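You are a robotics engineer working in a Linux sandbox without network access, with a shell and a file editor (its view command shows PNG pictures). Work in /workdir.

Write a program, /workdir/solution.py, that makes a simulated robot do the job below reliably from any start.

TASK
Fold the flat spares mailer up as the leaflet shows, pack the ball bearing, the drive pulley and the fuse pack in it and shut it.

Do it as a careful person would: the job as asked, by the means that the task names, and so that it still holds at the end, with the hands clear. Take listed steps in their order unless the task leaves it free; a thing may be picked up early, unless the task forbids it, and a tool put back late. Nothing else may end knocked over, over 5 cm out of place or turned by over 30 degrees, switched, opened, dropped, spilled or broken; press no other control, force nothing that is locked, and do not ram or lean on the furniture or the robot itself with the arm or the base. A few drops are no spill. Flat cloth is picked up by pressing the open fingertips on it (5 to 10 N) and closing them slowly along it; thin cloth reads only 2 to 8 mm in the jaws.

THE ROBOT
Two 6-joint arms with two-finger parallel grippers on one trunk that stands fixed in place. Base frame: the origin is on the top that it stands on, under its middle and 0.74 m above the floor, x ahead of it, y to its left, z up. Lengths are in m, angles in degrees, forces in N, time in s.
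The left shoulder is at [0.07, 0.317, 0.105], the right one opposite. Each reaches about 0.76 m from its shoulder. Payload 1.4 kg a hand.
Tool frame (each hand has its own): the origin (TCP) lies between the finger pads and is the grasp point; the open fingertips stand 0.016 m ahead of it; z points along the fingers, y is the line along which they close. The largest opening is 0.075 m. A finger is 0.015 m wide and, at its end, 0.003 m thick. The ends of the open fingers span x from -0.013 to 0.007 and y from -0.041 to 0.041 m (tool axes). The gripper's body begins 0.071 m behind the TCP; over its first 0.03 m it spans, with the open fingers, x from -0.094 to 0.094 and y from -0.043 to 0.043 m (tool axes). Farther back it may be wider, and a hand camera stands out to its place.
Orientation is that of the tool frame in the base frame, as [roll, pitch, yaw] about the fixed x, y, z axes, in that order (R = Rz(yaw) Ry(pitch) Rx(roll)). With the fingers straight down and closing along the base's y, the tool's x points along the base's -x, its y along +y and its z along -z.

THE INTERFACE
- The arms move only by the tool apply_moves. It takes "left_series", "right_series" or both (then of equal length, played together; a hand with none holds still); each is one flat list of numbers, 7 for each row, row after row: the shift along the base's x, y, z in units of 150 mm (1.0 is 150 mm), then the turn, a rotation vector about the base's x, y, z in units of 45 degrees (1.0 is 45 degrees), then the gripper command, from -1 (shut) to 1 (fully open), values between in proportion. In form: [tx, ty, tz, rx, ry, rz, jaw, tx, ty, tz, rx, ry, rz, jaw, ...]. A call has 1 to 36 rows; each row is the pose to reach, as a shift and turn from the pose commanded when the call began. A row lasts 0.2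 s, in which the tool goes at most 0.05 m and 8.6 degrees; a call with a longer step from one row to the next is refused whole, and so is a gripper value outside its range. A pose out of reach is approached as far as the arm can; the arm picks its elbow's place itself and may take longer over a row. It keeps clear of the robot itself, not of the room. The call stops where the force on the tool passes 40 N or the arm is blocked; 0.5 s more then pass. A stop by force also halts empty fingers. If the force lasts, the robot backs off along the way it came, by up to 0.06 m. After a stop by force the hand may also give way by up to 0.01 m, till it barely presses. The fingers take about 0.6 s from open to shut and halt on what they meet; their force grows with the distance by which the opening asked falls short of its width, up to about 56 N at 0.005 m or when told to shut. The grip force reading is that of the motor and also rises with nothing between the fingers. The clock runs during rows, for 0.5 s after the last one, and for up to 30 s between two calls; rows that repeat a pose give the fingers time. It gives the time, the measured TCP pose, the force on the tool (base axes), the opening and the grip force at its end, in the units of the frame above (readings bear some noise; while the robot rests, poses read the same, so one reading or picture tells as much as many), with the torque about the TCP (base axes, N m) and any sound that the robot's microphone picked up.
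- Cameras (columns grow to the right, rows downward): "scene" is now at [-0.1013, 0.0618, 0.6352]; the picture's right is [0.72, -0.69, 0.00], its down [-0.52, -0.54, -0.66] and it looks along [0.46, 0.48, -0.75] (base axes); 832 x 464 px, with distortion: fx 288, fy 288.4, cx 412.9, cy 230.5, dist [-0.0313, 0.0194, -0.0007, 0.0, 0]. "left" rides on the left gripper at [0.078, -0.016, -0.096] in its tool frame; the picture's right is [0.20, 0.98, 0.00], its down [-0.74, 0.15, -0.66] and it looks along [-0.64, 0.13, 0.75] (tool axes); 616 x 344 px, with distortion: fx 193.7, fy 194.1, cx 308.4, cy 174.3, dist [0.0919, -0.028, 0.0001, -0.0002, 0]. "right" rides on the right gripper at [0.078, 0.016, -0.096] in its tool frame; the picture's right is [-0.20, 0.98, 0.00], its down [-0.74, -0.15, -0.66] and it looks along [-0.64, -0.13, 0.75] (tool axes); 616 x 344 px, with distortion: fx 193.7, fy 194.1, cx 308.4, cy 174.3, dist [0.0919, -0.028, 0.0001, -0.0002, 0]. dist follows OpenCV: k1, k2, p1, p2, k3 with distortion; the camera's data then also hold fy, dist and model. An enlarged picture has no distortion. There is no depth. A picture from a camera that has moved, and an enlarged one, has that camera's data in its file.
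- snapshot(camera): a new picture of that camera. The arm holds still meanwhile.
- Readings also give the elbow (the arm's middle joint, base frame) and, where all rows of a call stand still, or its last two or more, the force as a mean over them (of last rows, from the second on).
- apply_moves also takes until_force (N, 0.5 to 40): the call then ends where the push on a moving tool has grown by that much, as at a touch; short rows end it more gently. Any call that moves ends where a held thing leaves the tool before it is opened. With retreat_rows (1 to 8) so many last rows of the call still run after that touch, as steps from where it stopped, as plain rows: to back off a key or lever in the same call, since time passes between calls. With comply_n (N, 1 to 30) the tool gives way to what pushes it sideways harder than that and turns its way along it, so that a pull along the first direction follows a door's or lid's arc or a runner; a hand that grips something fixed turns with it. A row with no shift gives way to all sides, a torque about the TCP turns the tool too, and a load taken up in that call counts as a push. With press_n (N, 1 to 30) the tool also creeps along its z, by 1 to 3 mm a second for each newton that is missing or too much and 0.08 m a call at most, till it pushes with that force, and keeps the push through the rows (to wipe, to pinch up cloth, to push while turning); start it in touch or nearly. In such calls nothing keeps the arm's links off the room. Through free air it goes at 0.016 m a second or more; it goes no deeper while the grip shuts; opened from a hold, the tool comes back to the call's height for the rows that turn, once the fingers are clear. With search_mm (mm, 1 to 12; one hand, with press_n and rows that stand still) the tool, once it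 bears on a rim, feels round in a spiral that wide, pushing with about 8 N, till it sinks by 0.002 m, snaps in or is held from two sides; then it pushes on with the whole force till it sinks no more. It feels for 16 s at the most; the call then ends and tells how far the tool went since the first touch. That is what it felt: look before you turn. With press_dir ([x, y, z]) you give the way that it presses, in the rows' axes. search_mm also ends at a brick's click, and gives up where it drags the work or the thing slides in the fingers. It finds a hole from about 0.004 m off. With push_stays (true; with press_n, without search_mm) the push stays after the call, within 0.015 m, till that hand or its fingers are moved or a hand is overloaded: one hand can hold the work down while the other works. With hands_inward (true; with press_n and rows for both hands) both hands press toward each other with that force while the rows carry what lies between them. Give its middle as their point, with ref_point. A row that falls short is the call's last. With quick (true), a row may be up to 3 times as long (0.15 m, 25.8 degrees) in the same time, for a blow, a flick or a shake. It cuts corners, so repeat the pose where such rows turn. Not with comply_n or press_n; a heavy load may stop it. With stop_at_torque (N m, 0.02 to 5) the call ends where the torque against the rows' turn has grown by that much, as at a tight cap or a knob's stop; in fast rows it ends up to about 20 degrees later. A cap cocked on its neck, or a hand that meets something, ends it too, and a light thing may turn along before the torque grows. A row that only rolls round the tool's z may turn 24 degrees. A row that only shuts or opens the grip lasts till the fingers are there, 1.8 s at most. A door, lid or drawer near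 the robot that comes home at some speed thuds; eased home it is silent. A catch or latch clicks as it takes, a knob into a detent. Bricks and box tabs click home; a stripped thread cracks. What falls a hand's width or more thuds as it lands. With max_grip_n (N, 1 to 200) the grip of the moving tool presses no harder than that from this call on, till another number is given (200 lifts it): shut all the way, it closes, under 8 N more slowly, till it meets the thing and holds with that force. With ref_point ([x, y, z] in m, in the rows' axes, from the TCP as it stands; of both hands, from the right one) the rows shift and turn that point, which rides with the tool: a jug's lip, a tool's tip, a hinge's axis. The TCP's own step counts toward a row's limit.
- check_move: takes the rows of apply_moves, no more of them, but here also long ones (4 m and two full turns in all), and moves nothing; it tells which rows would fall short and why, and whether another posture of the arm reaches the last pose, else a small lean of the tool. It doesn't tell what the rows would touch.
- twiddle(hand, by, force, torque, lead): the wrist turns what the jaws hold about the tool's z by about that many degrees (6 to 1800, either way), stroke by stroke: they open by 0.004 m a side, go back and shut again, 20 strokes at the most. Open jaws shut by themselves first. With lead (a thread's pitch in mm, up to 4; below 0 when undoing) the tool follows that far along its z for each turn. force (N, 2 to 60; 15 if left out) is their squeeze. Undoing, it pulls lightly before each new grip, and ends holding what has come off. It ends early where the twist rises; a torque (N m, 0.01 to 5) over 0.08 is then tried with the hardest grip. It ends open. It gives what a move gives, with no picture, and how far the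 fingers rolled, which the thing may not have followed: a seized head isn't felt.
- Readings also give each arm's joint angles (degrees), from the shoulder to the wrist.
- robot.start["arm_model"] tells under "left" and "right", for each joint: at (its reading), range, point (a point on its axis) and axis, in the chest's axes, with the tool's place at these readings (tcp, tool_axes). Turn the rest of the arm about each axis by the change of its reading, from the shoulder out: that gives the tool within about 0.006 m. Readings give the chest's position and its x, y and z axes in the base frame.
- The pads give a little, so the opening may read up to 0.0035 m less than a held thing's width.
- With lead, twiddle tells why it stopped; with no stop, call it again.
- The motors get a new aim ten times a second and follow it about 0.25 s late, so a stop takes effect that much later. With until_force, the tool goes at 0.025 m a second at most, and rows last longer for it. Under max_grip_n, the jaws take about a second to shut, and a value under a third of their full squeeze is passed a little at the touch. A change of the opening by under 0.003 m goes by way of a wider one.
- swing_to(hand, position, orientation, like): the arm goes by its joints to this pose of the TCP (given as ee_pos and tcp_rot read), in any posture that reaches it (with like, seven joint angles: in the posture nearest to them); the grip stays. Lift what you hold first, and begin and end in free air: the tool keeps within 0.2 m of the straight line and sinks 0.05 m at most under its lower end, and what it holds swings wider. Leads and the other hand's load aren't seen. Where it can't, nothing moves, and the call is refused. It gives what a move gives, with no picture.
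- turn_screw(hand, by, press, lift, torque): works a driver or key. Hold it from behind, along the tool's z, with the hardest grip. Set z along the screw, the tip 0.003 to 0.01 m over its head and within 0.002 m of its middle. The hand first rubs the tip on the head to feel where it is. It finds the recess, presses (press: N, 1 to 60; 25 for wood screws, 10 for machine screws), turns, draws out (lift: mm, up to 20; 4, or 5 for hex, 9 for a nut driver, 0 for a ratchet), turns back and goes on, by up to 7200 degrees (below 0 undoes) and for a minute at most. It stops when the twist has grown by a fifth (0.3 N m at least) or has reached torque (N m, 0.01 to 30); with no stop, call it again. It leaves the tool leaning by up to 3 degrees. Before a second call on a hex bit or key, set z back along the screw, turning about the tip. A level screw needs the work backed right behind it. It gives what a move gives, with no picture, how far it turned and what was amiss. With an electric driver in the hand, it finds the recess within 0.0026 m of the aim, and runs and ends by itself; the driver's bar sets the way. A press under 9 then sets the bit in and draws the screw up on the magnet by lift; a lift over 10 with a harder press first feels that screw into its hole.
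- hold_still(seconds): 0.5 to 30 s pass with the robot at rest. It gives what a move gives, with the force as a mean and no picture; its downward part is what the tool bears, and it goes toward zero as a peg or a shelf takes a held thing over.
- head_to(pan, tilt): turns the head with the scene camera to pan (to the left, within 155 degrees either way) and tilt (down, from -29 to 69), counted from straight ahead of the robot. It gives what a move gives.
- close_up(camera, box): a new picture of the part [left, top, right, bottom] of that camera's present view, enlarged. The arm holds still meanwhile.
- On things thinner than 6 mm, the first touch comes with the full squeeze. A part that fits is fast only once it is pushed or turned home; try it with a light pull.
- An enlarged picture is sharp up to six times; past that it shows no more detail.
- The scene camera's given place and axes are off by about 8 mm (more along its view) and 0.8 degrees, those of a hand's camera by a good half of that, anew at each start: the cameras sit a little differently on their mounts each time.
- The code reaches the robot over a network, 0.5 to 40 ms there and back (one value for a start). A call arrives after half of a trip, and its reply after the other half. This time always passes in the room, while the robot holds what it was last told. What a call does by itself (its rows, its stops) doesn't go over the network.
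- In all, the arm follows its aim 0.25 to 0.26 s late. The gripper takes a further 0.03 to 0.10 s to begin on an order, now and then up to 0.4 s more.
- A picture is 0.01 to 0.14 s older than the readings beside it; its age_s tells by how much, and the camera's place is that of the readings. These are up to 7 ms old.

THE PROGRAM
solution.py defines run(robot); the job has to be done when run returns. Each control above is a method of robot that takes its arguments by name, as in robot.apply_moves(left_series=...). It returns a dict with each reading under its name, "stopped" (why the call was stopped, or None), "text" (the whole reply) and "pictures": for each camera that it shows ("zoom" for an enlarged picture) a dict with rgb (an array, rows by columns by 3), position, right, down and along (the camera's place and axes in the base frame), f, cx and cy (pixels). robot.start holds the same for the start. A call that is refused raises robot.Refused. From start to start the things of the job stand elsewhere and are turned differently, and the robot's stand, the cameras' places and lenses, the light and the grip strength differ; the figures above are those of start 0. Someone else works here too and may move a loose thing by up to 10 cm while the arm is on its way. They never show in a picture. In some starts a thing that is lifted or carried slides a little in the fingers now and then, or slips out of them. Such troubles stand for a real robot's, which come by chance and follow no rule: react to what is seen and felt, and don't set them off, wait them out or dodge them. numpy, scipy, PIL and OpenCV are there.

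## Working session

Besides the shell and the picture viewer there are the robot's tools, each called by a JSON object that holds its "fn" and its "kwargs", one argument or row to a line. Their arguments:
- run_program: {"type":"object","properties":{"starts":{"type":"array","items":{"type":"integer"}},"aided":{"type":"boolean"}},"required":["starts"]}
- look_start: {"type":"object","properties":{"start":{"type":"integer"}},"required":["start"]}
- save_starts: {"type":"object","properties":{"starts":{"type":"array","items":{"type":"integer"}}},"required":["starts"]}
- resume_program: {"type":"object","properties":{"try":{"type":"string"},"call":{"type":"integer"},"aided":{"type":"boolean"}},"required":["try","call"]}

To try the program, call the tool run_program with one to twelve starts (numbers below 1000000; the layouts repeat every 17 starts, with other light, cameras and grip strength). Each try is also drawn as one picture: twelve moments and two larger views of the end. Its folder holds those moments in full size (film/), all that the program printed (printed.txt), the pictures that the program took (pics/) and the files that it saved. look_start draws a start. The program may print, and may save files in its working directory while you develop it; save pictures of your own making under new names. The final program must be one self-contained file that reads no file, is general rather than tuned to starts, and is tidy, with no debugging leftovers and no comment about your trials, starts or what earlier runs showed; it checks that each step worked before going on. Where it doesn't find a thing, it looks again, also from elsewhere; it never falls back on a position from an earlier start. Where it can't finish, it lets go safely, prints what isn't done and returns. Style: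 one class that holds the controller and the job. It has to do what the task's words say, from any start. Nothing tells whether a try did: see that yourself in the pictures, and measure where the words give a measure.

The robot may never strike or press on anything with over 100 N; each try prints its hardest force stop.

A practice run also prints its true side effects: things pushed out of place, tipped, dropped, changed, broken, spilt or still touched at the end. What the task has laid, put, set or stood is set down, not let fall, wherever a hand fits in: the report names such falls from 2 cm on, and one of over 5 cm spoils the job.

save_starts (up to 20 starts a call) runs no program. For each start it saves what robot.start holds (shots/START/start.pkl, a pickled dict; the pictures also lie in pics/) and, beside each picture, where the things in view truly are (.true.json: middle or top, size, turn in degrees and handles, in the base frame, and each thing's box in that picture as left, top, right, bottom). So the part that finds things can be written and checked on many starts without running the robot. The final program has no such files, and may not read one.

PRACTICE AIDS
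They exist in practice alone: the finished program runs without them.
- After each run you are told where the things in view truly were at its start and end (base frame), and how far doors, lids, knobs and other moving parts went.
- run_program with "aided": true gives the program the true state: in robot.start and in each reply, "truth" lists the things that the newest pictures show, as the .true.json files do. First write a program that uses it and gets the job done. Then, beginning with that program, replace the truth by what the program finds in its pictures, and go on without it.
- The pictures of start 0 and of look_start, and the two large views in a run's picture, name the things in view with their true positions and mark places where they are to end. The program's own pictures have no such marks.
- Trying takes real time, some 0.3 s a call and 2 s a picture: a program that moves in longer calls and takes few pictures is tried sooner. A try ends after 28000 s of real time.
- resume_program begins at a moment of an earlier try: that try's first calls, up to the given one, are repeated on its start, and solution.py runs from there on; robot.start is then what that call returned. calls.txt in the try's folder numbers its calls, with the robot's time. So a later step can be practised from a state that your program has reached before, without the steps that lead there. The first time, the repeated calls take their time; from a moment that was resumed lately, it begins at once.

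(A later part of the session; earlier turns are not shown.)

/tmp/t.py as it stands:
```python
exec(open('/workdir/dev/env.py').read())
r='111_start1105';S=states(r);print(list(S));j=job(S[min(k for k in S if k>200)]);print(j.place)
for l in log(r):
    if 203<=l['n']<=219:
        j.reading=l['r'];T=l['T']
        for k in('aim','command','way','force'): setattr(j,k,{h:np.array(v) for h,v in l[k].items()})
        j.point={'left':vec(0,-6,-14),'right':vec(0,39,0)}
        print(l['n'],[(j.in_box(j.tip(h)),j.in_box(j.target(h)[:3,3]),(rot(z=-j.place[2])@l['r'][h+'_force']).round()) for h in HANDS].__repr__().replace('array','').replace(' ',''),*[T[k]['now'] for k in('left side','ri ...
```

```bash
cd /workdir; cat src/c_bench.py; cat dev/pre.py; cat dev/x.py
```

```text
    # ------------------------------------------------------------ the bench and the parts

    def outlooks(self):
        """Gives one camera after another to look over the bench with: the head, past each arm in turn, then the hands."""
        self.rest()
        for pan in (HEAD_POSE['pan'], 55, -50):
            self.turn_head(pan, HEAD_POSE['tilt'])
            yield 'scene'
        for hand, side in SIDE.items():
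            self.go(hand, to=vec(250, 100 * side, 125), axes=pointing(65 * side, 15, 65 * side), swing=True)
            self.turn_head(-50 * side, 48)
            yield 'scene'
            self.rest(hand)
        for hand, side in SIDE.items():
            for turn in (80, -80):
                self.go(hand, dict(self.home(hand), axes=pointing(turn)))
                yield hand
            for turn in (0, 35 * side, -35 * side):
                self.go(hand, to=ARM_BASE[hand] + rot(z=turn) @ (215, 0, 30), axes=pointing(turn), jaw=0, swing=True)
                yield hand
            self.rest(hand)

    def see_part(self, name, view, near, floor=0.0, within=3.5):
        """Takes a part's place from a near or enlarged picture, if that shows it whole."""
        found = find_part(view, name, square_grid(near, 150, 1.0), floor)
        self.note('see', name, *found[:1])  # DEV
        if found and found[0][0] < within:
            self.parts[name] = found[0][1]
            return True
        return False

    def spot_parts(self, camera):
        """Takes a closer look at whatever has the colour of a missing part. Gives the parts that are known then."""
        view = self.overview if camera == 'scene' else self.look(camera)
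        for name in [name for name in PARTS if name not in self.parts]:
            tried = []
            for _, place in find_part(view, name, square_grid(vec(250, 0), 850, 2.5)):
                if len(tried) < 3 and all(norm((place - other)[:2]) > 50 for other in tried):
                    tried.append(place)
                    closer = self.look_at(apply(flat_frame(place), circle(75, 9))) if camera == 'scene' else view
                    if self.see_part(name, closer, place):
                        break
        return self.parts

    def survey(self):
        """Finds the blank and the parts, and maps the bench's edges and what stands on it."""
        plans = []
        for camera in self.outlooks():
            if camera == 'scene':
                if self.place is None:
                    self.locate_blank()
                plan = plan_view(self.overview, MAP_GRID, 0)
                hidden = arm_shadow(self.overview, {hand: self.joints(hand) for hand in HANDS})
                plans.append((plan, (distance_from(plan.sum(-1) == 0) > 12) & ~hidden))
            self.spot_parts(camera)
            if len(plans) == 5 and len(self.parts) == len(PARTS):
                break
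        self.rest()
        self.turn_head(**HEAD_POSE)
        if self.place is None:
            raise Failed('the flat mailer is not to be seen')
        from_blank = distance_from(footprint(apply(flat_frame(self.place), OUTLINE)))
        from_parts = distance_from(footprint(*[apply(flat_frame(place), circle(30, 0)) for place in self.parts.values()]))
        self.bare = bare_bench(plans, abs(from_blank - 32) < 20)
        corners = MAP_GRID[self.bare]
        bench = footprint(corners[ConvexHull(corners).vertices])
        self.inland = distance_from(~bench) - distance_from(bench)
        clutter = np.any([seen for _, seen in plans], 0) & ~self.bare
        clutter &= (self.inland > 12) & (from_blank > 20) & (from_parts > 35)
        self.clear = distance_from(distance_from(~clutter) > 10) - 10
        self.bare |= (from_blank < 20) | (from_parts < 20)

    def seek(self, name, found):
        """Looks from one outlook after another till found(camera) holds."""
        seen = any(map(found, self.outlooks()))
        self.rest()
        self.turn_head(**HEAD_POSE)
        if not seen:
            raise Failed(f'the {name} is not to be seen')

    def seek_part(self, name):
        self.seek(name, lambda camera: name in self.spot_parts(camera))

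    def inside_tray(self, points):
        """How far inside the tray's walls points lie."""
        x, y, _ = self.in_box(points).T
        return np.minimum(91 - abs(x), 63 - abs(y))

    def floor(self, name):
        """The height of what a part lies on."""
        return CARD if self.angles['front'] and self.inside_tray(self.parts[name] * (1, 1, 0)) > 0 else 0.0

    def grip_room(self, hand, name, spot, axes):
        """How much room a hand has at a part on the bench: to its joints' ends, itself, the mast and other things."""
        pose = frame((*spot[:2], 4), axes)
        bulk = apply(pose, HAND_BULK)
        fingers = apply(pose, [(x, y, 0) for x in (-20, 6) for y in (-45, 45)])[:, :2]
        wall_room = np.inf
        if self.angles['front']:
            girth = apply(pose, [(x, y * (PARTS[name]['width'] / 2 + 22), -47) for x in (-50, 6) for y in (-1, 1)])
            wall_room = 2 * (np.sign(self.inside_tray(pose[:3, 3])) * self.inside_tray(girth)).min()
        return min(wall_room, 3 * self.room(hand, [dict(to=pose[:3, 3] + (0, 0, z), axes=axes) for z in (0, 80)]),
                   *[foot_room(arm, pose) for arm in HANDS], 3 * bulk[:, 2].min() - 40,
                   norm(bulk[:, None] - np.linspace(*MAST, 12)).min() - 45,
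                   self.berth(hand, self.home(hand), dict(to=pose[:3, 3], axes=axes)) + 5,
                   *[2 * norm(fingers - place[:2]).min() - 60 for other, place in self.parts.items() if other != name])

    def in_vain(self, spot, turn=None):
        """How often a hand has gone for a part at this spot already, if given with about this turn."""
        return sum(norm(spot[:2] - place[:2]) < 15 and (turn is None or abs(wrap(turn - tried)) < 30)
                   for place, tried in self.grips_tried)

    def best_grip(self, name, spot, hands, leans, turns=range(0, 360, 20)):
        """The room, hand, turn, lean and opening of the best grip on a part that lies at this spot."""
        def merit(room, hand, turn, lean):
            outward = spot[:2] - ARM_BASE[hand][:2]
            return (min(room, 40) + min(room, 80) / 10 - lean / 2 - norm(outward) / 30
                    - abs(wrap(turn - heading(outward))) / 20 - 12 * self.in_vain(spot, turn))

        grips = [(self.grip_room(hand, name, spot, pointing(turn, lean, turn)), hand, turn, lean)
                 for hand in hands for turn in turns for lean in leans]
        grips = sorted((grip for grip in grips if grip[0] > -10), key=lambda grip: -merit(*grip))
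        for spare, margin, count in ((35, 14, 10), (14, 14, 10), (14, 4, 30), (12, 0, 60)):
            for room, hand, turn, lean in grips[:count]:
                jaw = min(OPEN, PARTS[name]['width'] + min(spare, 14 + max(room, 0)))
                way_down = [dict(to=vec(*spot[:2], z), axes=pointing(turn, lean, turn)) for z in (80, 0)]
                if self.passable(hand, [self.home(hand), *way_down], jaw, margin):
                    return min(room, spare / 3 + margin), hand, turn, lean, jaw
        return -np.inf, hands[0], turns[0], leans[0], OPEN

    def plan_grip(self, name):
        """The hand, turn, lean and opening to take a part with, upright if it can be. None if there is no way."""
        spot = self.parts[name]
        turns = spot[2] + vec(0, 180) if name == 'fuse pack' else range(0, 360, 20)
        room, *grip = self.best_grip(name, spot, HANDS, [0], turns)
        if room < 12 and not self.floor(name):
            room, *grip = self.best_grip(name, spot, HANDS, (0, 12, 24, 36), turns)
        self.say('pick', name, spot, room, *grip)  # DEV
        return grip if room > -10 else None

    def draw_out(self, name):
        """Slides a part toward open bench under one fingertip. Tells whether there was a way to."""
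        def openness(way):
            spot = first + 70 * way
            reach = min(norm((spot - base)[:2]) for base in ARM_BASE.values())
            return min(reach - 165, 500 - reach, norm(spot) - 100, on_map(self.inland, spot) - 30,
                       on_map(self.clear, spot) - 50, -self.inside_tray(spot) - 50)

        def stroke(way, turn, lean, finger):
            rim = max(PARTS[name]['shape'] * (1, 1, 0) @ rot(z=self.parts[name][2]).T, key=way.dot)
            touch = vec(*self.parts[name][:2], PART_HEIGHT) + rim - 13 * unit(rim)
            return [dict(to=to, axes=pointing(turn, lean, turn), point=vec(0, finger, 0))
                    for to in (touch + 20 * way + (0, 0, 45), touch, touch + 70 * way)]

        def merit(hand, way, turn, lean, finger):
            touch = stroke(way, turn, lean, finger)[1]
            room = self.grip_room(hand, name, touch['to'] - finger * touch['axes'][:, 1], touch['axes'])
            return openness(way) + min(room, 40) - 12 * self.in_vain(first, turn) if room > -10 else -np.inf

        first = self.parts[name] * (1, 1, 0)
        strokes = [(hand, way, turn, lean, finger) for way in sorted(circle(1, 0)[::2], key=openness)[-3:]
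                   for hand in HANDS for turn in range(0, 360, 15) for lean in (-42, -28, 0, 25, 45, 60)
                   for finger in (39, -39)]
        merits = np.array([merit(*choice) for choice in strokes])
        for best in np.argsort(-merits)[:min(250, np.isfinite(merits).sum())]:
            hand, way, turn, lean, finger = strokes[best]
            if self.passable(hand, [self.home(hand), *stroke(way, turn, lean, finger)], OPEN, 6):
                break
        else:
            self.say('no stroke', np.isfinite(merits).sum())  # DEV
            return False
        self.say('draw', name, merits[best], merits.max(), hand, heading(way), turn, lean, finger)  # DEV
        self.grips_tried.append((first, turn))
        self.go(hand, **stroke(way, turn, lean, finger)[0], jaw=OPEN, swing=True)
        self.sight_part(hand, name)
        over, touch, end = stroke(way, turn, lean, finger)
        self.say('from', self.parts[name], touch['to'])  # DEV
        del self.parts[name]
        self.go(hand, over, dict(to=touch['to'] + (0, 0, 12)), dict(touch, speed=25), dict(force=(0, 0, -5), rows=2),
                dict(force=2.5 * way + (0, 0, -5)), dict(end, speed=30), dict(rows=2))
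        self.say('drawn', self.tip(hand), self.reading[hand + '_force'])  # DEV
        self.go(hand, to=self.tip(hand), force=(0, 0, 0))
        return True

    def sight_part(self, hand, name):
        """Takes a part's place anew from the hand that hovers over it."""
        expected, floor = self.parts[name], self.floor(name)
        self.settle(hand, within=2)
        if not self.angles['front'] and self.target(hand)[2, 3] > 60:
            self.sight_blank(hand)
        if not self.see_part(name, self.look(hand), expected, floor, within=5):
            del self.parts[name]
            raise Failed(f'the {name} is no longer there')
        if norm((self.parts[name] - expected)[:2]) > 40:
            raise Failed(f'the {name} has moved')

    def pick_up(self, name, grip):
        """Grips a part and lifts it a little. Gives the hand and its lean."""
        if not grip:
            raise Failed(f'the {name} is out of reach')
        hand, turn, lean, jaw = grip
        square, first, floor = name == 'fuse pack', self.parts[name], self.floor(name)
        self.grips_tried.append((first, turn))

        def above(height):
            x, y, yaw = self.parts[name]
            twist = turn + square * wrap(2 * (yaw - first[2])) / 2
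            return dict(to=vec(x, y, floor + height), axes=pointing(twist, lean, twist))

        self.go(hand, **above(80), jaw=jaw, point=GRIP_POINT, swing=True)
        for height in (56 if floor else 34, 4):
            self.sight_part(hand, name)
            self.go(hand, dict(above(self.target(hand)[2, 3] - floor), jaw=jaw), above(height))
        self.go(hand, dict(rows=1), dict(jaw=0, rows=7), dict(rows=2))
        self.say('gripped', self.parts[name], self.tip(hand), self.opening(hand))  # DEV
        self.check_grip(hand, name)
        self.carrying = hand, [dict(above(70), swing=True), above(15), dict(above(4), speed=25)]
        self.go(hand, above(40))
        return hand, lean

    def check_grip(self, hand, name):
        if abs(self.opening(hand) - PARTS[name]['width']) > 9:
            self.parts.pop(name)
            raise Failed(f'the {name} is not in the fingers')

    def set_down(self, hand, name, spot, axes):
        """Lowers the held part onto a spot, allowing for how it sits in the fingers, and lets go."""
        height = self.target(hand)[2, 3]
        self.settle(hand, within=2)
        self.check_grip(hand, name)
        tip, slid = self.tip(hand), 0.0
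        if self.see_part(name, self.look(hand), tip, tip[2] - 4):
            slid = np.clip((self.parts[name] - tip)[:2] @ axes[:2, 0], -12, 12)
        self.say('slid', slid)  # DEV
        aim = spot - slid * axes[:, 0] * (1, 1, 0)
        self.go(hand, dict(to=vec(*aim[:2], height)), dict(to=aim + (0, 0, 14)),
                dict(to=aim + (0, 0, 3), force=(0, 0, -1), speed=25), dict(rows=2))
        self.carrying = None
        self.parts[name] = vec(*spot[:2], heading(axes[:, 0]))
        self.go(hand, dict(jaw=PARTS[name]['width'] + 9, rows=5), dict(rows=3), *self.lift(hand, 80))

    def park(self, name, hand, lean, from_work):
        """Sets the held part down on bare bench, clear of the work and within easy reach."""
        reach = norm(MAP_GRID - ARM_BASE[hand][:2])
        room = np.min([from_work - 45, self.inland - 50, self.clear - 70, distance_from(~self.bare) - 15, reach - 160,
                       350 - reach, norm(MAP_GRID * (1, 0.7)) - 135, MAP_GRID[..., 0] - 10,
                       *[norm(MAP_GRID - place[:2]) - 85 for other, place in self.parts.items() if other != name]], 0)
        merit = np.minimum(room, 15) - norm(MAP_GRID - self.parts[name][:2]) / 60
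        choices = []
        for _ in range(8):
            spot = MAP_GRID.reshape(-1, 2)[merit.argmax()]
            grip_room, _, turn, *_ = self.best_grip(name, spot, [hand], [lean])
            choices.append((merit.max() + min(grip_room, 25), *spot, turn))
            merit[norm(MAP_GRID - spot) < 50] = -np.inf
        _, x, y, turn = max(choices)
        self.say('park', max(choices))  # DEV
        self.swing_round(hand, to=vec(x, y, 45), axes=pointing(turn, lean, turn))
        self.set_down(hand, name, vec(x, y, 0), pointing(turn, lean, turn))

    def put_in(self, name):
        """Sets a part into the tray. One that no upright hand can take is only brought within easier reach."""
        grip = self.plan_grip(name)
        if not self.floor(name) and (not grip or self.in_vain(self.parts[name]) > 2) and self.draw_out(name):
            return
        hand, lean = self.pick_up(name, grip)
        if lean:
            return self.park(name, hand, lean, distance_from(footprint(apply(flat_frame(self.place), circle(190, 0)))))
        x, y, turn = PARTS[name]['slot']
        axes = self.hold(hand, turn)
        near = norm((self.parts[name] - self.at(0, 40, 0))[:2]) < 280
        self.go(hand, *self.lift(hand, 80 if near else 40))
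        self.swing_round(hand, to=self.at(150 * SIDE[hand], 0, 80), axes=axes)
        self.go(hand, dict(to=self.at(x, y, 78), swing=True), dict(to=self.at(x, y, 62)))
        self.set_down(hand, name, self.at(x, y, CARD), axes)
def pre(s,back=30,place=None):
    s.reading=s.robot.start;s.adopt_reading();s.rest();s.turn_head(**HEAD_POSE)
    s.angles.update({k:90. for k in s.angles});s.angles.update(front=89.5,top=84,inner=95.5,back=back,lid=0,flap=74)
    if place is not None: s.place=vec(*place)
    s.link=np.eye(4);s.observe({'back':(20,55)});s.tie();s.observe({'back':(20,55),'left wing':(40,100),'right wing':(40,100)})
    s.out(str({k:round(v) for k,v in s.tang().items()}))
def pre(s,back=30,place=None):
    s.reading=s.robot.start;s.adopt_reading();s.rest();s.turn_head(**HEAD_POSE)
    s.angles.update({k:90. for k in s.angles});s.angles.update(front=89.5,top=84,inner=95.5,back=back,lid=0,flap=74)
    if place is not None: s.place=vec(*place)
    s.link=np.eye(4);s.observe({'back':(20,55)});s.tie();s.observe({'back':(20,55),'left wing':(40,100),'right wing':(40,100)})
    s.out(str({k:round(v) for k,v in s.tang().items()}))
ONCE=False
def main(s):
    pre(s);s.PANEL='lid'
    s.WATCH=('back','lid','flap','left wing','right wing')
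    s.attempt(s.shut_lid,'right');s.say('after')
    print(s.lid_is_down())
```

```bash
cd /workdir; sed -i "s/if 203<=l\['n'\]<=219:/if 203<=l['n']<=219 and 'left_tcp_rot' in l['r']:/" /tmp/t.py; python3 /tmp/t.py; cat src/b_ctrl.py | sed -n 1,260p
```

```text
[202, 203, 215, 218, 226, 227, 228, 231, 233]
[263.5  26.2 -94.7]
204 [(([-85.9,-50.4,59.5]),([-88.2,-47.9,61.3]),([1.,1.,18.])),(([284.4,7.7,104.9]),([287.8,5.,105.]),([2.,-4.,-2.]))] 89.5 89.6 88.9 89.7 -0.0 [0.271, 0.023, 0.002] -95.0
205 [(([-91.9,-47.7,59.7]),([-90.2,-47.9,61.3]),([8.,-5.,17.])),(([284.4,7.8,105.]),([287.8,5.,105.]),([1.,-3.,-1.]))] 89.2 89.6 88.9 89.7 -0.0 [0.271, 0.023, 0.007] -95.0
206 [(([-91.5,-48.8,59.5]),([-90.2,-47.9,61.3]),([6.,-4.,16.])),(([25.5,150.5,112.4]),([26.1,157.7,113.5]),([4.,-8.,-0.]))] 89.2 89.6 88.9 89.7 -1.1 [0.272, 0.024, 0.008] -95.0
207 [(([-91.7,-48.8,59.5]),([-90.2,-47.9,61.3]),([7.,-4.,17.])),(([30.3,117.2,136.1]),([33.2,118.2,137.3]),([-1.,7.,1.]))] 89.2 89.6 88.9 89.7 -0.4 [0.272, 0.024, 0.009] -95.0
208 [(([-91.9,-48.8,59.5]),([-90.2,-47.9,61.3]),([4.,-5.,17.])),(([40.8,67.9,151.3]),([42.1,72.8,149.6]),([-1.,6.,2.]))] 89.2 89.6 88.9 89.7 2.0 [0.272, 0.024, 0.009] -95.0
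209 [(([-92.,-48.8,59.5]),([-90.2,-47.9,61.3]),([4.,-3.,17.])),(([50.7,19.9,146.7]),([51.7,26.4,147.8]),([1.,6.,2.]))] 89.2 89.6 88.9 89.7 3.5 [0.272, 0.024, 0.009] -95.0
210 [(([-92.,-48.9,59.7]),([-90.2,-47.9,61.3]),([5.,-2.,17.])),(([56.8,-20.6,135.8]),([56.5,-15.5,139.3]),([-1.,7.,2.]))] 89.2 89.6 88.9 89.7 9.9 [0.271, 0.024, 0.009] -95.0
211 [(([-92.4,-48.9,59.7]),([-90.2,-47.9,61.3]),([6.,-3.,18.])),(([54.4,-35.9,131.5]),([53.7,-36.5,135.2]),([1.,3.,-4.]))] 89.2 89.6 88.9 89.7 22.3 [0.271, 0.024, 0.01] -95.0
212 [(([-92.4,-48.9,59.6]),([-90.2,-47.9,61.3]),([5.,-3.,17.])),(([54.1,-50.3,125.6]),([51.7,-50.7,129.3]),([2.,4.,-4.]))] 89.2 89.6 88.9 89.7 33.4 [0.269, 0.023, 0.01] -96.0
213 [(([-94.9,-47.8,59.4]),([-90.2,-47.9,61.3]),([1.,-3.,17.])),(([52.3,-58.3,125.1]),([49.7,-63.5,121.1]),([10.,-1.,1.]))] 89.2 89.6 88.9 89.7 36.4 [0.266, 0.023, 0.014] -98.0
214 [(([-94.6,-47.7,59.7]),([-90.2,-47.9,61.3]),([-1.,-3.,16.])),(([63.8,-77.,107.1]),([47.7,-74.7,110.9]),([10.,-1.,1.]))] 91.6 89.6 88.9 89.7 37.0 [0.257, 0.029, 0.003] -105.0
215 [(([-94.6,-47.5,59.7]),([-90.2,-47.9,61.3]),([0.,-3.,17.])),(([63.1,-82.5,97.7]),([47.7,-82.8,97.6]),([2.,4.,7.]))] 91.6 89.6 88.9 89.7 40.6 [0.256, 0.029, 0.001] -106.0
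216 [(([-96.2,-46.1,59.5]),([-90.2,-47.9,61.3]),([-3.,-2.,17.])),(([66.5,-67.6,101.1]),([47.7,-73.,93.7]),([4.,-1.,13.]))] 91.6 89.6 88.9 89.7 29.8 [0.252, 0.03, 0.001] -108.0
217 [(([-96.2,-46.,59.5]),([-90.2,-47.9,61.3]),([-4.,-3.,16.])),(([64.4,-70.,92.2]),([47.7,-70.1,85.]),([5.,1.,12.]))] 91.6 89.6 88.9 90.1 39.3 [0.253, 0.03, 0.001] -108.0
218 [(([-96.3,-45.9,59.5]),([-90.2,-47.9,61.3]),([-3.,-3.,17.])),(([64.8,-63.,85.8]),([47.7,-66.8,78.3]),([5.,-0.,12.]))] 91.6 89.6 88.9 90.6 51.5 [0.253, 0.031, 0.001] -108.0
219 [(([-122.,-43.2,63.7]),([-121.2,-44.9,65.3]),([5.,-5.,1.])),(([51.8,-53.6,92.4]),([47.7,-66.8,78.3]),([2.,0.,8.]))] 91.6 89.6 88.9 91.1 47.9 [0.253, 0.047, 0.002] -105.0
class MailerJob:
    """The robot's controller and the job."""

    def __init__(self, robot):
        self.robot = robot
        self.reading = robot.start
        self.errors = {hand: np.zeros(len(ERROR_SPREAD)) for hand in HANDS}
        self.sightings = {hand: [] for hand in HANDS}
        self.fingertips = {hand: [] for hand in HANDS}
        self.lag = {hand: JOINT_LAG.copy() for hand in HANDS}
        self.trim = {hand: np.zeros((2, 6)) for hand in HANDS}
        self.jaw = {hand: OPEN for hand in HANDS}
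        self.point = {hand: np.zeros(3) for hand in HANDS}
        self.command, self.aim, self.way, self.force, self.mount = {}, {}, {}, {}, {}
        self.adopt_reading()
        self.head_error = np.zeros(6)
        self.overview = None
        self.carrying = None
        self.clicks, self.top_bent = 0, False
        self.place = self.tight_side = None
        self.parts = {}
        self.grips_tried = []
        self.bare = self.inland = self.clear = None
        self.angles = dict.fromkeys(CREASES, 0.0)

    # ------------------------------------------------------------ arms

    def call(self, control, **arguments):
        reply = getattr(self.robot, control)(**arguments)
        if 'left_ee_pos' in reply:
            self.reading = reply
        self.clicks += sum(line.count('click') for line in reply['text'].splitlines() if 'heard' in line)
        return reply

    def read_pose(self, hand):
        """Fingertip pose as the motors tell it."""
        axes = Rotation.from_euler('xyz', self.reading[hand + '_tcp_rot'], degrees=True).as_matrix()
        return frame(1e3 * vec(*self.reading[hand + '_ee_pos']) + axes @ TCP_TO_TIP, axes)

    def joints(self, hand):
        return inverse(hand, self.read_pose(hand))

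    def opening(self, hand):
        return 1e3 * self.reading[hand + '_opening']

    def play(self, hand):
        return np.tanh(5 * (self.command[hand] - self.joints(hand)))

    def adopt_reading(self):
        """Takes the arms' present posture as their command, as the robot does at a stop."""
        for hand in HANDS:
            self.command[hand] = self.aim[hand] = self.joints(hand)
            self.way[hand], self.force[hand] = np.zeros(6), np.zeros(3)
        self.adrift = set(HANDS)

    def tip(self, hand):
        """Where the hand's working point is."""
        q = self.joints(hand) - LINK_FLEX * self.bend(hand)
        return apply(arm_pose(hand, q, self.errors[hand], self.play(hand)), self.point[hand])

    def bend(self, hand):
        return deflection(hand, self.aim[hand], self.force[hand], self.point[hand])

    def target(self, hand):
        """Pose that the hand's working point is meant to have."""
        return arm_pose(hand, self.aim[hand], self.errors[hand]) @ frame(self.point[hand])

    def solve(self, hand, position, axes, point=(0, 0, 0)):
        """Joint readings at which a point of the tool truly has this pose."""
        errors = self.errors[hand]
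        q = inverse(hand, np.linalg.inv(base_shift(hand, errors)) @ frame(position - axes @ point, axes))
        return q - errors[:6] - sag(hand, q - errors[:6])

    def room(self, hand, legs):
        """How near to a joint's end these legs take the arm."""
        return min(joint_margin(self.solve(hand, leg['to'], leg['axes'], leg.get('point', (0, 0, 0)))) for leg in legs)

    def leg(self, hand, to=None, axes=None, jaw=None, force=None, point=None, speed=60, swing=False, rows=1):
        """One leg of a path: the rows it needs, and its joints, jaw and force at a share of the way.

        `point` is the tool point that goes to `to` and pushes with `force`; it stays in use afterwards.
        A swing goes by the joints, without dipping, and eases in and out; other legs are straight.
        """
        if point is not None:
            self.point[hand] = vec(*point)
        start, q0, jaw0, force0 = self.target(hand), self.aim[hand], self.jaw[hand], self.force[hand]
        to = start[:3, 3] if to is None else to
        axes = start[:3, :3] if axes is None else axes
        jaw = jaw0 if jaw is None else jaw
        force = force0 if force is None else vec(*force)
        shift, turn = to - start[:3, 3], rotvec(axes @ start[:3, :3].T)
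        q1 = self.solve(hand, to, axes, self.point[hand])
        if joint_margin(q1) < min(-5, joint_margin(q0)) or q1[2] < 10:
            raise Failed(f'the {hand} hand cannot reach {np.round(to)}')
        need = [rows, abs(jaw - jaw0) / 25, norm((force - force0) * (1, 1, 0.4)) / 2.5]
        if swing:
            need += [1 + norm(shift) / 30, 1 + norm(turn) / 5.3, 1 + abs(q1 - q0).max() / 6]
        else:
            need += [norm(shift) / (0.2 * speed), norm(turn) / 6]

        def at(share):
            if swing:
                eased = share ** 2 * (3 - 2 * share)
                pose = arm_pose(hand, q0 + (q1 - q0) * eased, self.errors[hand]) @ frame(self.point[hand])
                dip = max(0, start[2, 3] + eased * shift[2] - pose[2, 3])
                for rise in np.linspace(dip, 0, 9):
                    q = self.solve(hand, pose[:3, 3] + (0, 0, rise), pose[:3, :3], self.point[hand])
                    if joint_margin(q) > 0:
                        break
            else:
                q = self.solve(hand, start[:3, 3] + share * shift, rot(*share * turn) @ start[:3, :3],
                               self.point[hand])
            return q, jaw0 + share * (jaw - jaw0), force0 + share * (force - force0)

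        return int(np.ceil(max(need))), at

    def lead(self, hand):
        """Joint command that brings the soft, rubbing joints to their aim with the wanted push."""
        way, (below, above) = self.way[hand], self.lag[hand] + self.trim[hand]
        friction = (above + below) / 2 + way * ((above - below) / 2 + JOINT_PLAY)
        return self.aim[hand] + friction + (1 + LINK_FLEX) * self.bend(hand)

    def move(self, **paths):
        """Moves the hands along their paths (a leg, or a list of legs), leg by leg together."""
        paths = {hand: [path] if isinstance(path, dict) else path for hand, path in paths.items()}
        rows = {hand: [] for hand in paths}
        before = [dict(state) for state in (self.aim, self.jaw, self.force, self.way)]
        for legs in zip_longest(*paths.values(), fillvalue={}):
            try:
                plans = {hand: self.leg(hand, **leg) for hand, leg in zip(paths, legs)}
            except Failed:
                self.aim, self.jaw, self.force, self.way = before
                raise
            count = max(need for need, _ in plans.values())
            for hand, (_, at) in plans.items():
                for i in range(count):
                    q, self.jaw[hand], self.force[hand] = at((i + 1) / count)
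                    self.way[hand] = (self.way[hand] + (q - self.aim[hand]) / 0.12).clip(-1, 1)
                    self.trim[hand] *= np.exp(-abs(q - self.aim[hand]).max() / 12)
                    self.aim[hand] = q
                    rows[hand].append((self.lead(hand), self.jaw[hand]))
        self.send(rows)

    def go(self, hand, *path, **leg):
        self.move(**{hand: list(path) or leg})

    def ease(self, hand, *path):
        """Goes leg by leg, letting the soft joints and the card catch up after each."""
        for leg in path:
            self.go(hand, leg)

    def series(self, hand, rows):
        """Rows of joint commands and jaw openings, as the robot takes them."""
        origin, numbers = tcp_pose(hand, self.command[hand]), []
        for q, jaw in rows:
            pose = tcp_pose(hand, q)
            numbers += [*(pose - origin)[:3, 3] / 150, *rotvec(pose[:3, :3] @ origin[:3, :3].T) / 45,
                        np.clip(2 * jaw / OPEN - 1, -1, 1)]
        return [float(number) for number in numbers]

    def passable(self, hand, legs, jaw, margin=14):
        """Whether the arm can swing through these poses and keep a margin to the mast and to the arms' feet."""
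        foot = min(ARM_BASE.values(), key=lambda base: norm(base - legs[-1]['to']))
        for body in [foot, MAST[0]] if margin else [foot]:
            stops = [self.command[hand]]
            stops += [self.solve(hand, leg['to'] + margin * unit((body - leg['to']) * (1, 1, 0)), leg['axes'],
                                 leg.get('point', (0, 0, 0))) for leg in legs]
            rows = [(q, jaw) for a, b in zip(stops, stops[1:]) for q in np.linspace(a, b, 36 // len(legs))[1:]]
            if 'fall short' in self.call('check_move', **{hand + '_series': self.series(hand, rows)})['text']:
                return False
        return True

    def berth(self, hand, start, end):
        """How far from what stands on the bench the hand keeps on its swing between two poses."""
        stops = [self.solve(hand, leg['to'], leg['axes']) for leg in (start, end)]
        return on_map(self.clear, np.vstack([apply(arm_pose(hand, q, self.errors[hand]), HAND_BULK)
                                             for q in np.linspace(*stops, 7)[1:]]))

    def send(self, rows):
        """Plays rows of joint commands and jaw openings, splitting those that are too long."""
        fine, last = [], {hand: self.command[hand] for hand in rows}
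        for row in zip(*rows.values()):
            steps = [between(tcp_pose(hand, last[hand]), tcp_pose(hand, q)) for hand, (q, _) in zip(rows, row)]
            parts = 1 + int(max(max(norm(step[:3]) / 48, norm(step[3:]) / 8.3) for step in steps))
            fine += [{hand: (last[hand] + (q - last[hand]) * (i + 1) / parts, jaw)
                      for hand, (q, jaw) in zip(rows, row)} for i in range(parts)]
            last = {hand: q for hand, (q, _) in zip(rows, row)}
        while fine:
            batch = fine[:36]
            reply = self.call('apply_moves', **{hand + '_series': self.series(hand, [row[hand] for row in batch])
                                                for hand in batch[0]})
            self.command.update({hand: q for hand, (q, _) in batch[-1].items()})
            gave_way = re.search(r'row (\d+).*held thing left', reply['stopped'] or '')
            if gave_way and not self.carrying:
                return self.take_up(fine[int(gave_way[1]) - 1:])
            if reply['stopped'] or 'out of reach' in reply['text']:
                self.adopt_reading()
                raise Failed(reply['stopped'] or 'a hand fell short of its path')
            fine = fine[36:]

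    def take_up(self, left_over):
        """Card that yields between the fingers ends a call too; this plays the rest of its rows."""
        rows = {}
        for hand in HANDS:
            standing, opening = (self.command[hand], self.jaw[hand]), self.opening(hand)
            # A small change of the opening would go by way of a wide one, and let the card spring out.
            rows[hand] = [(q, opening if jaw and abs(jaw - opening) < 3.2 else jaw)
                          for q, jaw in (row.get(hand, standing) for row in left_over)]
        self.command, self.adrift = {hand: self.joints(hand) for hand in HANDS}, set(HANDS)
        self.send(rows)

    def settle(self, *hands, within=0.8):
        """Trims hands in free air onto their aim, learning how far each joint lags."""
        for _ in range(3):
            rows = {}
            for hand in hands:
                q = self.joints(hand)
                miss = self.aim[hand] + JOINT_PLAY * self.way[hand] - q
                for joint in np.nonzero(abs(self.way[hand]) == 1)[0]:
                    side = int(self.way[hand][joint] > 0)
                    self.lag[hand][side, joint] += 0.15 * np.clip(miss[joint], -0.5, 0.5)
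                    self.trim[hand][side, joint] += 0.85 * np.clip(miss[joint], -0.5, 0.5)
                if norm(self.tip(hand) - self.target(hand)[:3, 3]) > within:
                    self.way[hand] = np.where(abs(miss) > 0.1, np.sign(miss), self.way[hand])
                    rows[hand] = [(self.lead(hand), self.jaw[hand])] * 2
            if not rows:
                return
            self.send(rows)

    def lift(self, hand, height):
        """Legs that end a hand's push and raise it to this height at least."""
        x, y, z = self.target(hand)[:3, 3]
        return [dict(force=(0, 0, 0)), dict(to=vec(x, y, max(z, height)), speed=120)]

    def home(self, hand):
        return dict(to=REST_SPOT[hand], axes=pointing(), swing=True)

    def swing_round(self, hand, **leg):
        """Swings to a pose, by way of the resting spot if the robot itself or anything else is in the direct way."""
        pose, home = self.target(hand), self.home(hand)
        direct = self.berth(hand, dict(to=pose[:3, 3], axes=pose[:3, :3]), leg) >= min(10, self.berth(hand, home, leg))
        detour = [] if direct and self.passable(hand, [leg], self.opening(hand)) else [*self.lift(hand, 80), home]
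        self.go(hand, *detour, dict(leg, swing=True))

    def resting(self, hand):
        return norm(between(self.target(hand), frame(REST_SPOT[hand], pointing()))) < 1

    def rest(self, *hands):
        """Frees and lifts the hands and takes them out of the head camera's way."""
        for hand in sorted(hands or HANDS, key=lambda hand: -self.target(hand)[2, 3]):
            if self.opening(hand) > self.jaw[hand] + 4:
                self.go(hand, jaw=min(OPEN, self.opening(hand) + 20), rows=3)
            if not self.resting(hand):
                self.go(hand, *self.lift(hand, 70), dict(self.home(hand), point=(0, 0, 0)))
            if hand in self.adrift:
                self.anchor(hand)

    def let_go(self):
        """Puts back what is carried, ends all pushes and grips, and takes the hands away as far as it can."""
        spare = suppress(Failed, self.robot.Refused)
```

```bash
cd /workdir; ls runs/111_start1105 runs/111_start1105/film runs/111_start1105/pics | head -80; cat dev/hook.py; sed -n 260,390p src/b_ctrl.py
```

```text
runs/111_start1105:
calls.txt
film
film.png
log.jsonl
pics
printed.txt
say.txt
solution.py
states.pkl
v201.pkl
v201.png
v202.pkl
v202.png
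v203.pkl
v203.png
v232.pkl
v232.png
v233.pkl
v233.png

runs/111_start1105/film:
00_0s.png
01_37s.png
02_81s.png
03_124s.png
04_207s.png
05_293s.png
06_454s.png
07_634s.png
08_785s.png
09_925s.png
10_1140s.png
11_1237s.png

runs/111_start1105/pics:
597_zoom.json
597_zoom.png
605_scene.json
605_scene.png
606_zoom.json
606_zoom.png
607_zoom.json
607_zoom.png
636_zoom.json
636_zoom.png
637_zoom.json
637_zoom.png


import pickle,json,base64,zlib,time,traceback
np.set_printoptions(precision=1,suppress=True,linewidth=200)
W=dict;ONCE=True;L,R_='left','right'
class Dev(MailerJob):
    def __init__(s,robot):
        s.n=0;s.T={};super().__init__(robot)
        if STATE:
            d=pickle.loads(zlib.decompress(base64.b64decode(STATE)));d.pop('spot',0);s.__dict__.update(d)
            if s.overview: s.overview['rgb']=np.zeros((464,832,3),np.float32)
        s.tr(robot.start)
    def tr(s,r):
        for t in r.get('truth') or []: s.T[t['name'].replace('flat spares mailer ','')]=t
        N=[t['name'][19:] for t in r.get('truth') or []]
        if 'lid' in N and 'back wall' not in N and 'back wall' in s.T:
            t=s.T['lid'];d=vec(*t['centre'])-t['pivot'];s.T['back wall']['now']=float(np.degrees(np.arctan2(d[2],d@np.cross((0,0,1),t['axis'])))%360-t['now'])
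    def call(s,c,**k):
        r=super().call(c,**k);s.n+=1;s.tr(r)
        if c=='apply_moves':
            for l in r['text'].split('\n'):
                if not l.startswith(('clock','left_','right_','chest','head','left joints','right joints','stops so far')): s.out(f'  >>{s.n} '+l[:200])
        with open('log.jsonl','a') as f: f.write(json.dumps({'n':s.n,'c':c,'r':{k:v for k,v in r.items() if k not in('pictures','text','truth')},'T':s.T,**{k:{h:list(v) for h,v in getattr(s,k).items()} for k in('aim','command','way','force')}})+'\n')
        return r
    def out(s,l):
        if not QUIET: print(l)
        with open('say.txt','a') as f: f.write(l+'\n')
    def note(s,*a):
        with open('say.txt','a') as f: f.write(f'  ({s.n}) '+' '.join(' '.join(f'{x:.1f}' if isinstance(x,float) else str(x) for x in a).split())+'\n')
    def look(s,camera,box=None):
        v=super().look(camera,box)
        cv2.imwrite(f'v{s.n:03d}.png',v['rgb'][...,::-1].astype(np.uint8))
        pickle.dump({**v,'rgb':None,'camera':camera,'state':s.state()},open(f'v{s.n:03d}.pkl','wb'));return v
    def state(s):
        d={k:v for k,v in s.__dict__.items() if k!='robot'};d['reading']={k:v for k,v in s.reading.items() if k not in('pictures','text','truth','arm_model')}
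        if s.overview: d['overview']={**s.overview,'rgb':None}
        return d
    NAMES={'front':'front wall','top':'wall top','inner':'inner wall','back':'back wall','flap':'lid flap','left wing':'left lid wing','right wing':'right lid wing'}
    def tang(s): return {k:s.T[s.NAMES.get(k,k)]['now'] for k in CREASES}
    def traw(s):
        a=s.tang();P=np.array([apply(folding(k,a),(c[1],c[2],1.6)) for k,c in CREASES.items()]);Q=1e3*np.array([s.T[s.NAMES.get(k,k)]['pivot'] for k in CREASES])
        i=[0,1,2,3,4,5,6,7];m=s.T['flat spares mailer']
        return least_squares(lambda x:(apply(flat_frame(x),P[i])-Q[i])[:,:2].ravel(),[m['centre'][0]*1e3,m['centre'][1]*1e3,m['yaw']],loss='cauchy').x
    def tie(s): s.link=flat_frame(s.place)@np.linalg.inv(flat_frame(s.traw()))
    def tplace(s):
        f=s.link@flat_frame(s.traw());return vec(f[0,3],f[1,3],heading(f[:,0]))
    def true(s): s.place=s.tplace();s.angles=s.tang()
    FROM=0;PANEL='base'
    def ease(s,h,*path):
        if not s.T: return super().ease(h,*path)
        o='';name=s.PANEL
        for l in path:
            try: s.go(h,l)
            except Failed: s.say(o);raise
            p=s.box(s.tip(h));F=rot(z=-s.place[2])@s.reading[h+"_force"];a=s.tang();q=apply(np.linalg.inv(flat_frame(s.tplace())@folding(name,a)),s.tip(h))
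            o+=f'{q[0]:.0f},{q[1]:.1f},{q[2]:.1f} F{F[0]:.0f},{F[1]:.0f},{F[2]:.0f} '+'/'.join(f'{a[k]:.0f}' for k in (s.WATCH or [name]))+' ;'+str(s.n)+' '
        s.say(o)
    WATCH=()
    def again(s,w):
        s.say('AGAIN',w);print('again',s.n,w)
        if ONCE: raise Failed('once')
    def compare(s,ev,borne,place,angles,ranges):
        sh=lambda k:''.join(w[0] for w in k.split()) if ' ' in k else k
        if not s.T: return s.out(f'  obs {place} {ev:.0f} {borne:.2f} '+' '.join(f'{sh(k)}{angles[k]:.0f}' for k in ranges))
        t=s.tang();s.out(' '.join((f'  obs{s.n} {place} err{place-s.tplace()} {ev:.0f} {borne:.2f} '+' '.join(f'{sh(k)}={t[k]:.0f}{angles[k]-t[k]:+.0f}' for k in ranges)).split()))
    def observe(s,*r): o=super().observe(*r);s.keep();return o
    def where(s):
        s.out('  parts '+' '.join(f"{k[0]}{apply(np.linalg.inv(flat_frame(s.traw())),1e3*vec(*s.T[k]['centre']))}t{s.T[k]['tilt']}" for k in PARTS if k in s.T))
    def drawmap(s,name='map.png',extra=None):
        im=plan_view(s.overview,MAP_GRID,0)*.7;im[s.bare]+=(0,50,0);im[s.clear<0]+=(120,0,0);im[abs(s.inland-4)<3]=255
        if extra is not None: im[extra]+=(0,0,90)
        im=im.clip(0,255).astype(np.uint8)
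        for p in s.parts.values(): cv2.circle(im,tuple(map(int,to_map(p))),7,(255,255,0),1)
        cv2.imwrite(name,im.transpose(1,0,2)[::-1,::-1,::-1])
    def keep(s):
        with open('states.pkl','ab') as f: pickle.dump(s.state(),f)
    def track(s,h,miss,extra):
        I=lambda v:','.join(f'{x:.0f}' for x in rot(z=-s.place[2])@v)
        o=f'{s.n}: e{I(miss)} F{I(s.force[h])} '+('/'.join(f'{s.tang()[k]:.0f}' for k in s.WATCH) if s.T else '')
        s.out(o) if s.WATCH else s.note(o)
    def box(s,p): return apply(np.linalg.inv(flat_frame(s.place)),p)
    def pic(s,m=150,y0=-150,y1=150,z=60): return s.look_at([s.at(x,y,zz) for x in(-m,m) for y in(y0,y1) for zz in(0,z)])
    def say(s,*a,h=()):
        o=f'[{s.n}] '+' '.join(f'{x:.1f}' if isinstance(x,float) else str(x) for x in a)
        for k in ([h] if isinstance(h,str) else h if s.place is not None else ()): o+=f' {k[0]}:{s.box(s.tip(k))} F{np.round(rot(z=-s.place[2])@s.reading[k+"_force"]).astype(int)} o{s.opening(k):.0f}'
        m=s.T.get('flat spares mailer')
        if m: o+=f' | {m["centre"][0]*1e3:.0f},{m["centre"][1]*1e3:.0f},{m["centre"][2]*1e3:.0f},{m["yaw"]:.0f},{m["tilt"]} '+' '.join(''.join(w[0] for w in k.split())+f'={t["now"]:.0f}' for k,t in sorted(s.T.items()) if 'now' in t and abs(t['now']-getattr(s,'was',{}).get(k,0))>0.7)
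        s.was={k:(t['now'] if abs(t['now']-getattr(s,'was',{}).get(k,0))>0.7 else getattr(s,'was',{}).get(k,0)) for k,t in s.T.items() if 'now' in t}
        s.out(' '.join(o.split()).replace('[ ','[').replace(' ]',']'))
        with open('states.pkl','ab') as f: pickle.dump(s.state(),f)
def run(robot):
    s=Dev(robot)
    try: main(s)
    except Failed as e: s.say('FAILED',str(e)[:150],h=HANDS if s.place is not None else ());print('FAILED',s.n,str(e)[:100])
    s.say('end t=',s.reading['clock'])
        spare = suppress(Failed, self.robot.Refused)
        if self.carrying:
            hand, way_back = self.carrying
            with spare:
                if 25 < self.opening(hand) < 60:
                    self.go(hand, *self.lift(hand, 80), *way_back)
            self.carrying = None
        for hand in HANDS:
            with spare:
                self.go(hand, dict(force=(0, 0, 0)), dict(jaw=OPEN if self.opening(hand) > 1 else 0, rows=5))
        for hand in HANDS:
            pose = self.target(hand)
            back = dict(to=apply(pose, (0, 0, -55)), axes=pose[:3, :3], point=self.point[hand])
            if not self.resting(hand) and self.room(hand, [back]) > 0:
                with spare:
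                    self.go(hand, back)
        for hand in 2 * sorted(HANDS, key=lambda hand: -self.target(hand)[2, 3]):
            with spare:
                self.rest(hand)

    def anchor(self, hand):
        """Rows count from the robot's own command; an absolute move makes that known again."""
        tcp = forward(hand, self.command[hand]) @ frame(-TCP_TO_TIP)
        self.call('swing_to', hand=hand, position=(tcp[:3, 3] / 1e3).tolist(),
                  orientation=Rotation.from_matrix(tcp[:3, :3]).as_euler('xyz', degrees=True).tolist())
        self.adrift.discard(hand)

    # ------------------------------------------------------------ cameras

    def look(self, camera, box=None):
        """A new picture, with the camera's pose as well as it is known."""
        if box is None:
            picture = self.call('snapshot', camera=camera)['pictures'][camera]
        else:
            picture = self.call('close_up', camera=camera, box=[int(edge) for edge in box])['pictures']['zoom']
        axes = Rotation.from_matrix(np.array([picture[key] for key in ('right', 'down', 'along')]).T)
        told = frame(1e3 * vec(*picture['position']), axes.as_matrix())
        if camera == 'scene':
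            pose = told @ nudge(self.head_error)
        else:
            self.mount[camera] = np.linalg.inv(self.read_pose(camera)) @ told
            pose = self.camera_pose(camera, self.joints(camera), self.play(camera), self.errors[camera])
        return dict(rgb=np.asarray(picture['rgb'], np.float32), told=told, pose=pose,
                    focal=vec(picture['f'], picture.get('fy', picture['f'])),
                    centre=vec(picture['cx'], picture['cy']), dist=picture.get('dist', (0, 0)))

    def camera_pose(self, hand, q, play, errors):
        return arm_pose(hand, q, errors, play) @ self.mount[hand] @ nudge(errors[12:18])

    def turn_head(self, pan, tilt):
        self.call('head_to', pan=pan, tilt=tilt)
        self.overview = self.look('scene')

    def look_at(self, points):
        """An enlarged picture of these points from the head."""
        pixels = project(self.overview, points)
        size = vec(*self.overview['rgb'].shape[1::-1])
        half = size / 2 * np.clip(((np.ptp(pixels, axis=0) + 24) / size).max(), 1 / 6, 0.99)
        middle = np.clip((pixels.min(0) + pixels.max(0)) / 2, half, size - 1 - half)
        return self.look('scene', [*(middle - half), *(middle + half)])

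    def locate_blank(self):
        """Finds the flat blank from the head, and the head camera's error with it."""
        self.overview = self.look('scene')
        rough = search_blank(self.overview)
        view = self.look_at(apply(flat_frame(rough), OUTLINE))
        x, _, matches = fit_outline(
            view, lambda x: np.linalg.inv(flat_frame(rough + x[6:])) @ view['told'] @ nudge(x),
            vec(6, 6, 10, 0.6, 0.6, 0.6, 30, 30, 6), (24, 16, 10, 6, 4, 3), first=vec(*self.head_error, 0, 0, 0))
        if matches < 100:
            return False
        self.head_error, self.place = x[:6], rough + x[6:]
        self.overview['pose'] = self.overview['told'] @ nudge(self.head_error)
        return True

    def sight_fingers(self, hand):
        """Finds the open fingertips in the hand's camera: they are what stays dark while the hand shifts."""
        spot, views = self.target(hand)[:3, 3], []
        for shift in ((14, 0, 10), (0, 14 * SIDE[hand], 10), (0, 0, 0)):
            self.go(hand, to=spot + shift, jaw=OPEN, rows=4)
            views.append(self.look(hand))
        view = dict(views[0], rgb=np.max([view['rgb'] for view in views], 0))
        tips = find_fingertips(view, self.mount[hand], self.opening(hand))
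        self.note('tips', hand, [p - project(view, c, self.mount[hand]) for c, p in tips])  # DEV

        def misfit(error):
            mount = self.mount[hand] @ nudge(error)
            return np.append([project(view, corner, mount) - pixel for corner, pixel in tips], error / ERROR_SPREAD[12:])

        if len(tips) == 2: self.note('tipcost', least_squares(misfit, np.zeros(6)).cost)  # DEV
        if len(tips) == 2 and least_squares(misfit, np.zeros(6)).cost < 14:
            self.fingertips[hand] = [(dict(view, rgb=None), *tip) for tip in tips]

    def sight_blank(self, hand, limit=np.inf):
        """Measures the hand camera's pose on the flat blank and, if that is plausible, refits the arm's errors."""
        if not self.fingertips[hand]:
            self.sight_fingers(hand)
        view = self.look(hand)
        guess, spread = np.linalg.inv(flat_frame(self.place)) @ view['pose'], vec(20, 20, 20, 6, 6, 6)
        fits = [fit_outline(view, lambda x: guess @ nudge(x), spread, reaches)
                for reaches in ((36, 24, 16, 10, 6, 4, 3), (10, 6, 4, 3))]
        self.note('sight', hand, *[a for fit in fits for a in fit[::2]])  # DEV
        fits = [fit for fit in fits if fit[2] >= 80 and norm(fit[0] / spread) < 1.8]
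        if not fits:
            return False
        x, covariance, _ = max(fits, key=lambda fit: fit[2])
        weight = np.linalg.cholesky(np.linalg.inv(covariance + np.diag(vec(0.7, 0.7, 0.7, 0.2, 0.2, 0.2) ** 2))).T
        self.sightings[hand].append((self.joints(hand), self.play(hand), view['pose'] @ nudge(x), weight))
        self.fit_arm(hand, limit)
        return True

    def fit_arm(self, hand, limit):
        """Fits the arm's errors to the sightings that agree within `limit` standard errors. Gives their number."""
        def misses(errors):
            return np.array([weight @ between(seen, self.camera_pose(hand, q, play, errors))
                             for q, play, seen, weight in sightings])

        def misfit(errors):
            mount = self.mount[hand] @ nudge(errors[12:])
            tips = [1.5 * (project(view, corner, mount) - pixel) for view, corner, pixel in self.fingertips[hand]]
            return np.concatenate([*misses(errors), *tips, errors / ERROR_SPREAD])

        sightings = list(self.sightings[hand])
        while True:
            self.errors[hand] = least_squares(misfit, 0 * ERROR_SPREAD, loss='soft_l1', f_scale=2,
                                              x_scale=ERROR_SPREAD, max_nfev=25).x
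            if len(sightings) < 2 or norm(misses(self.errors[hand])).max() < limit:
                return len(sightings)
            del sightings[norm(misses(self.errors[hand])).argmax()]
```

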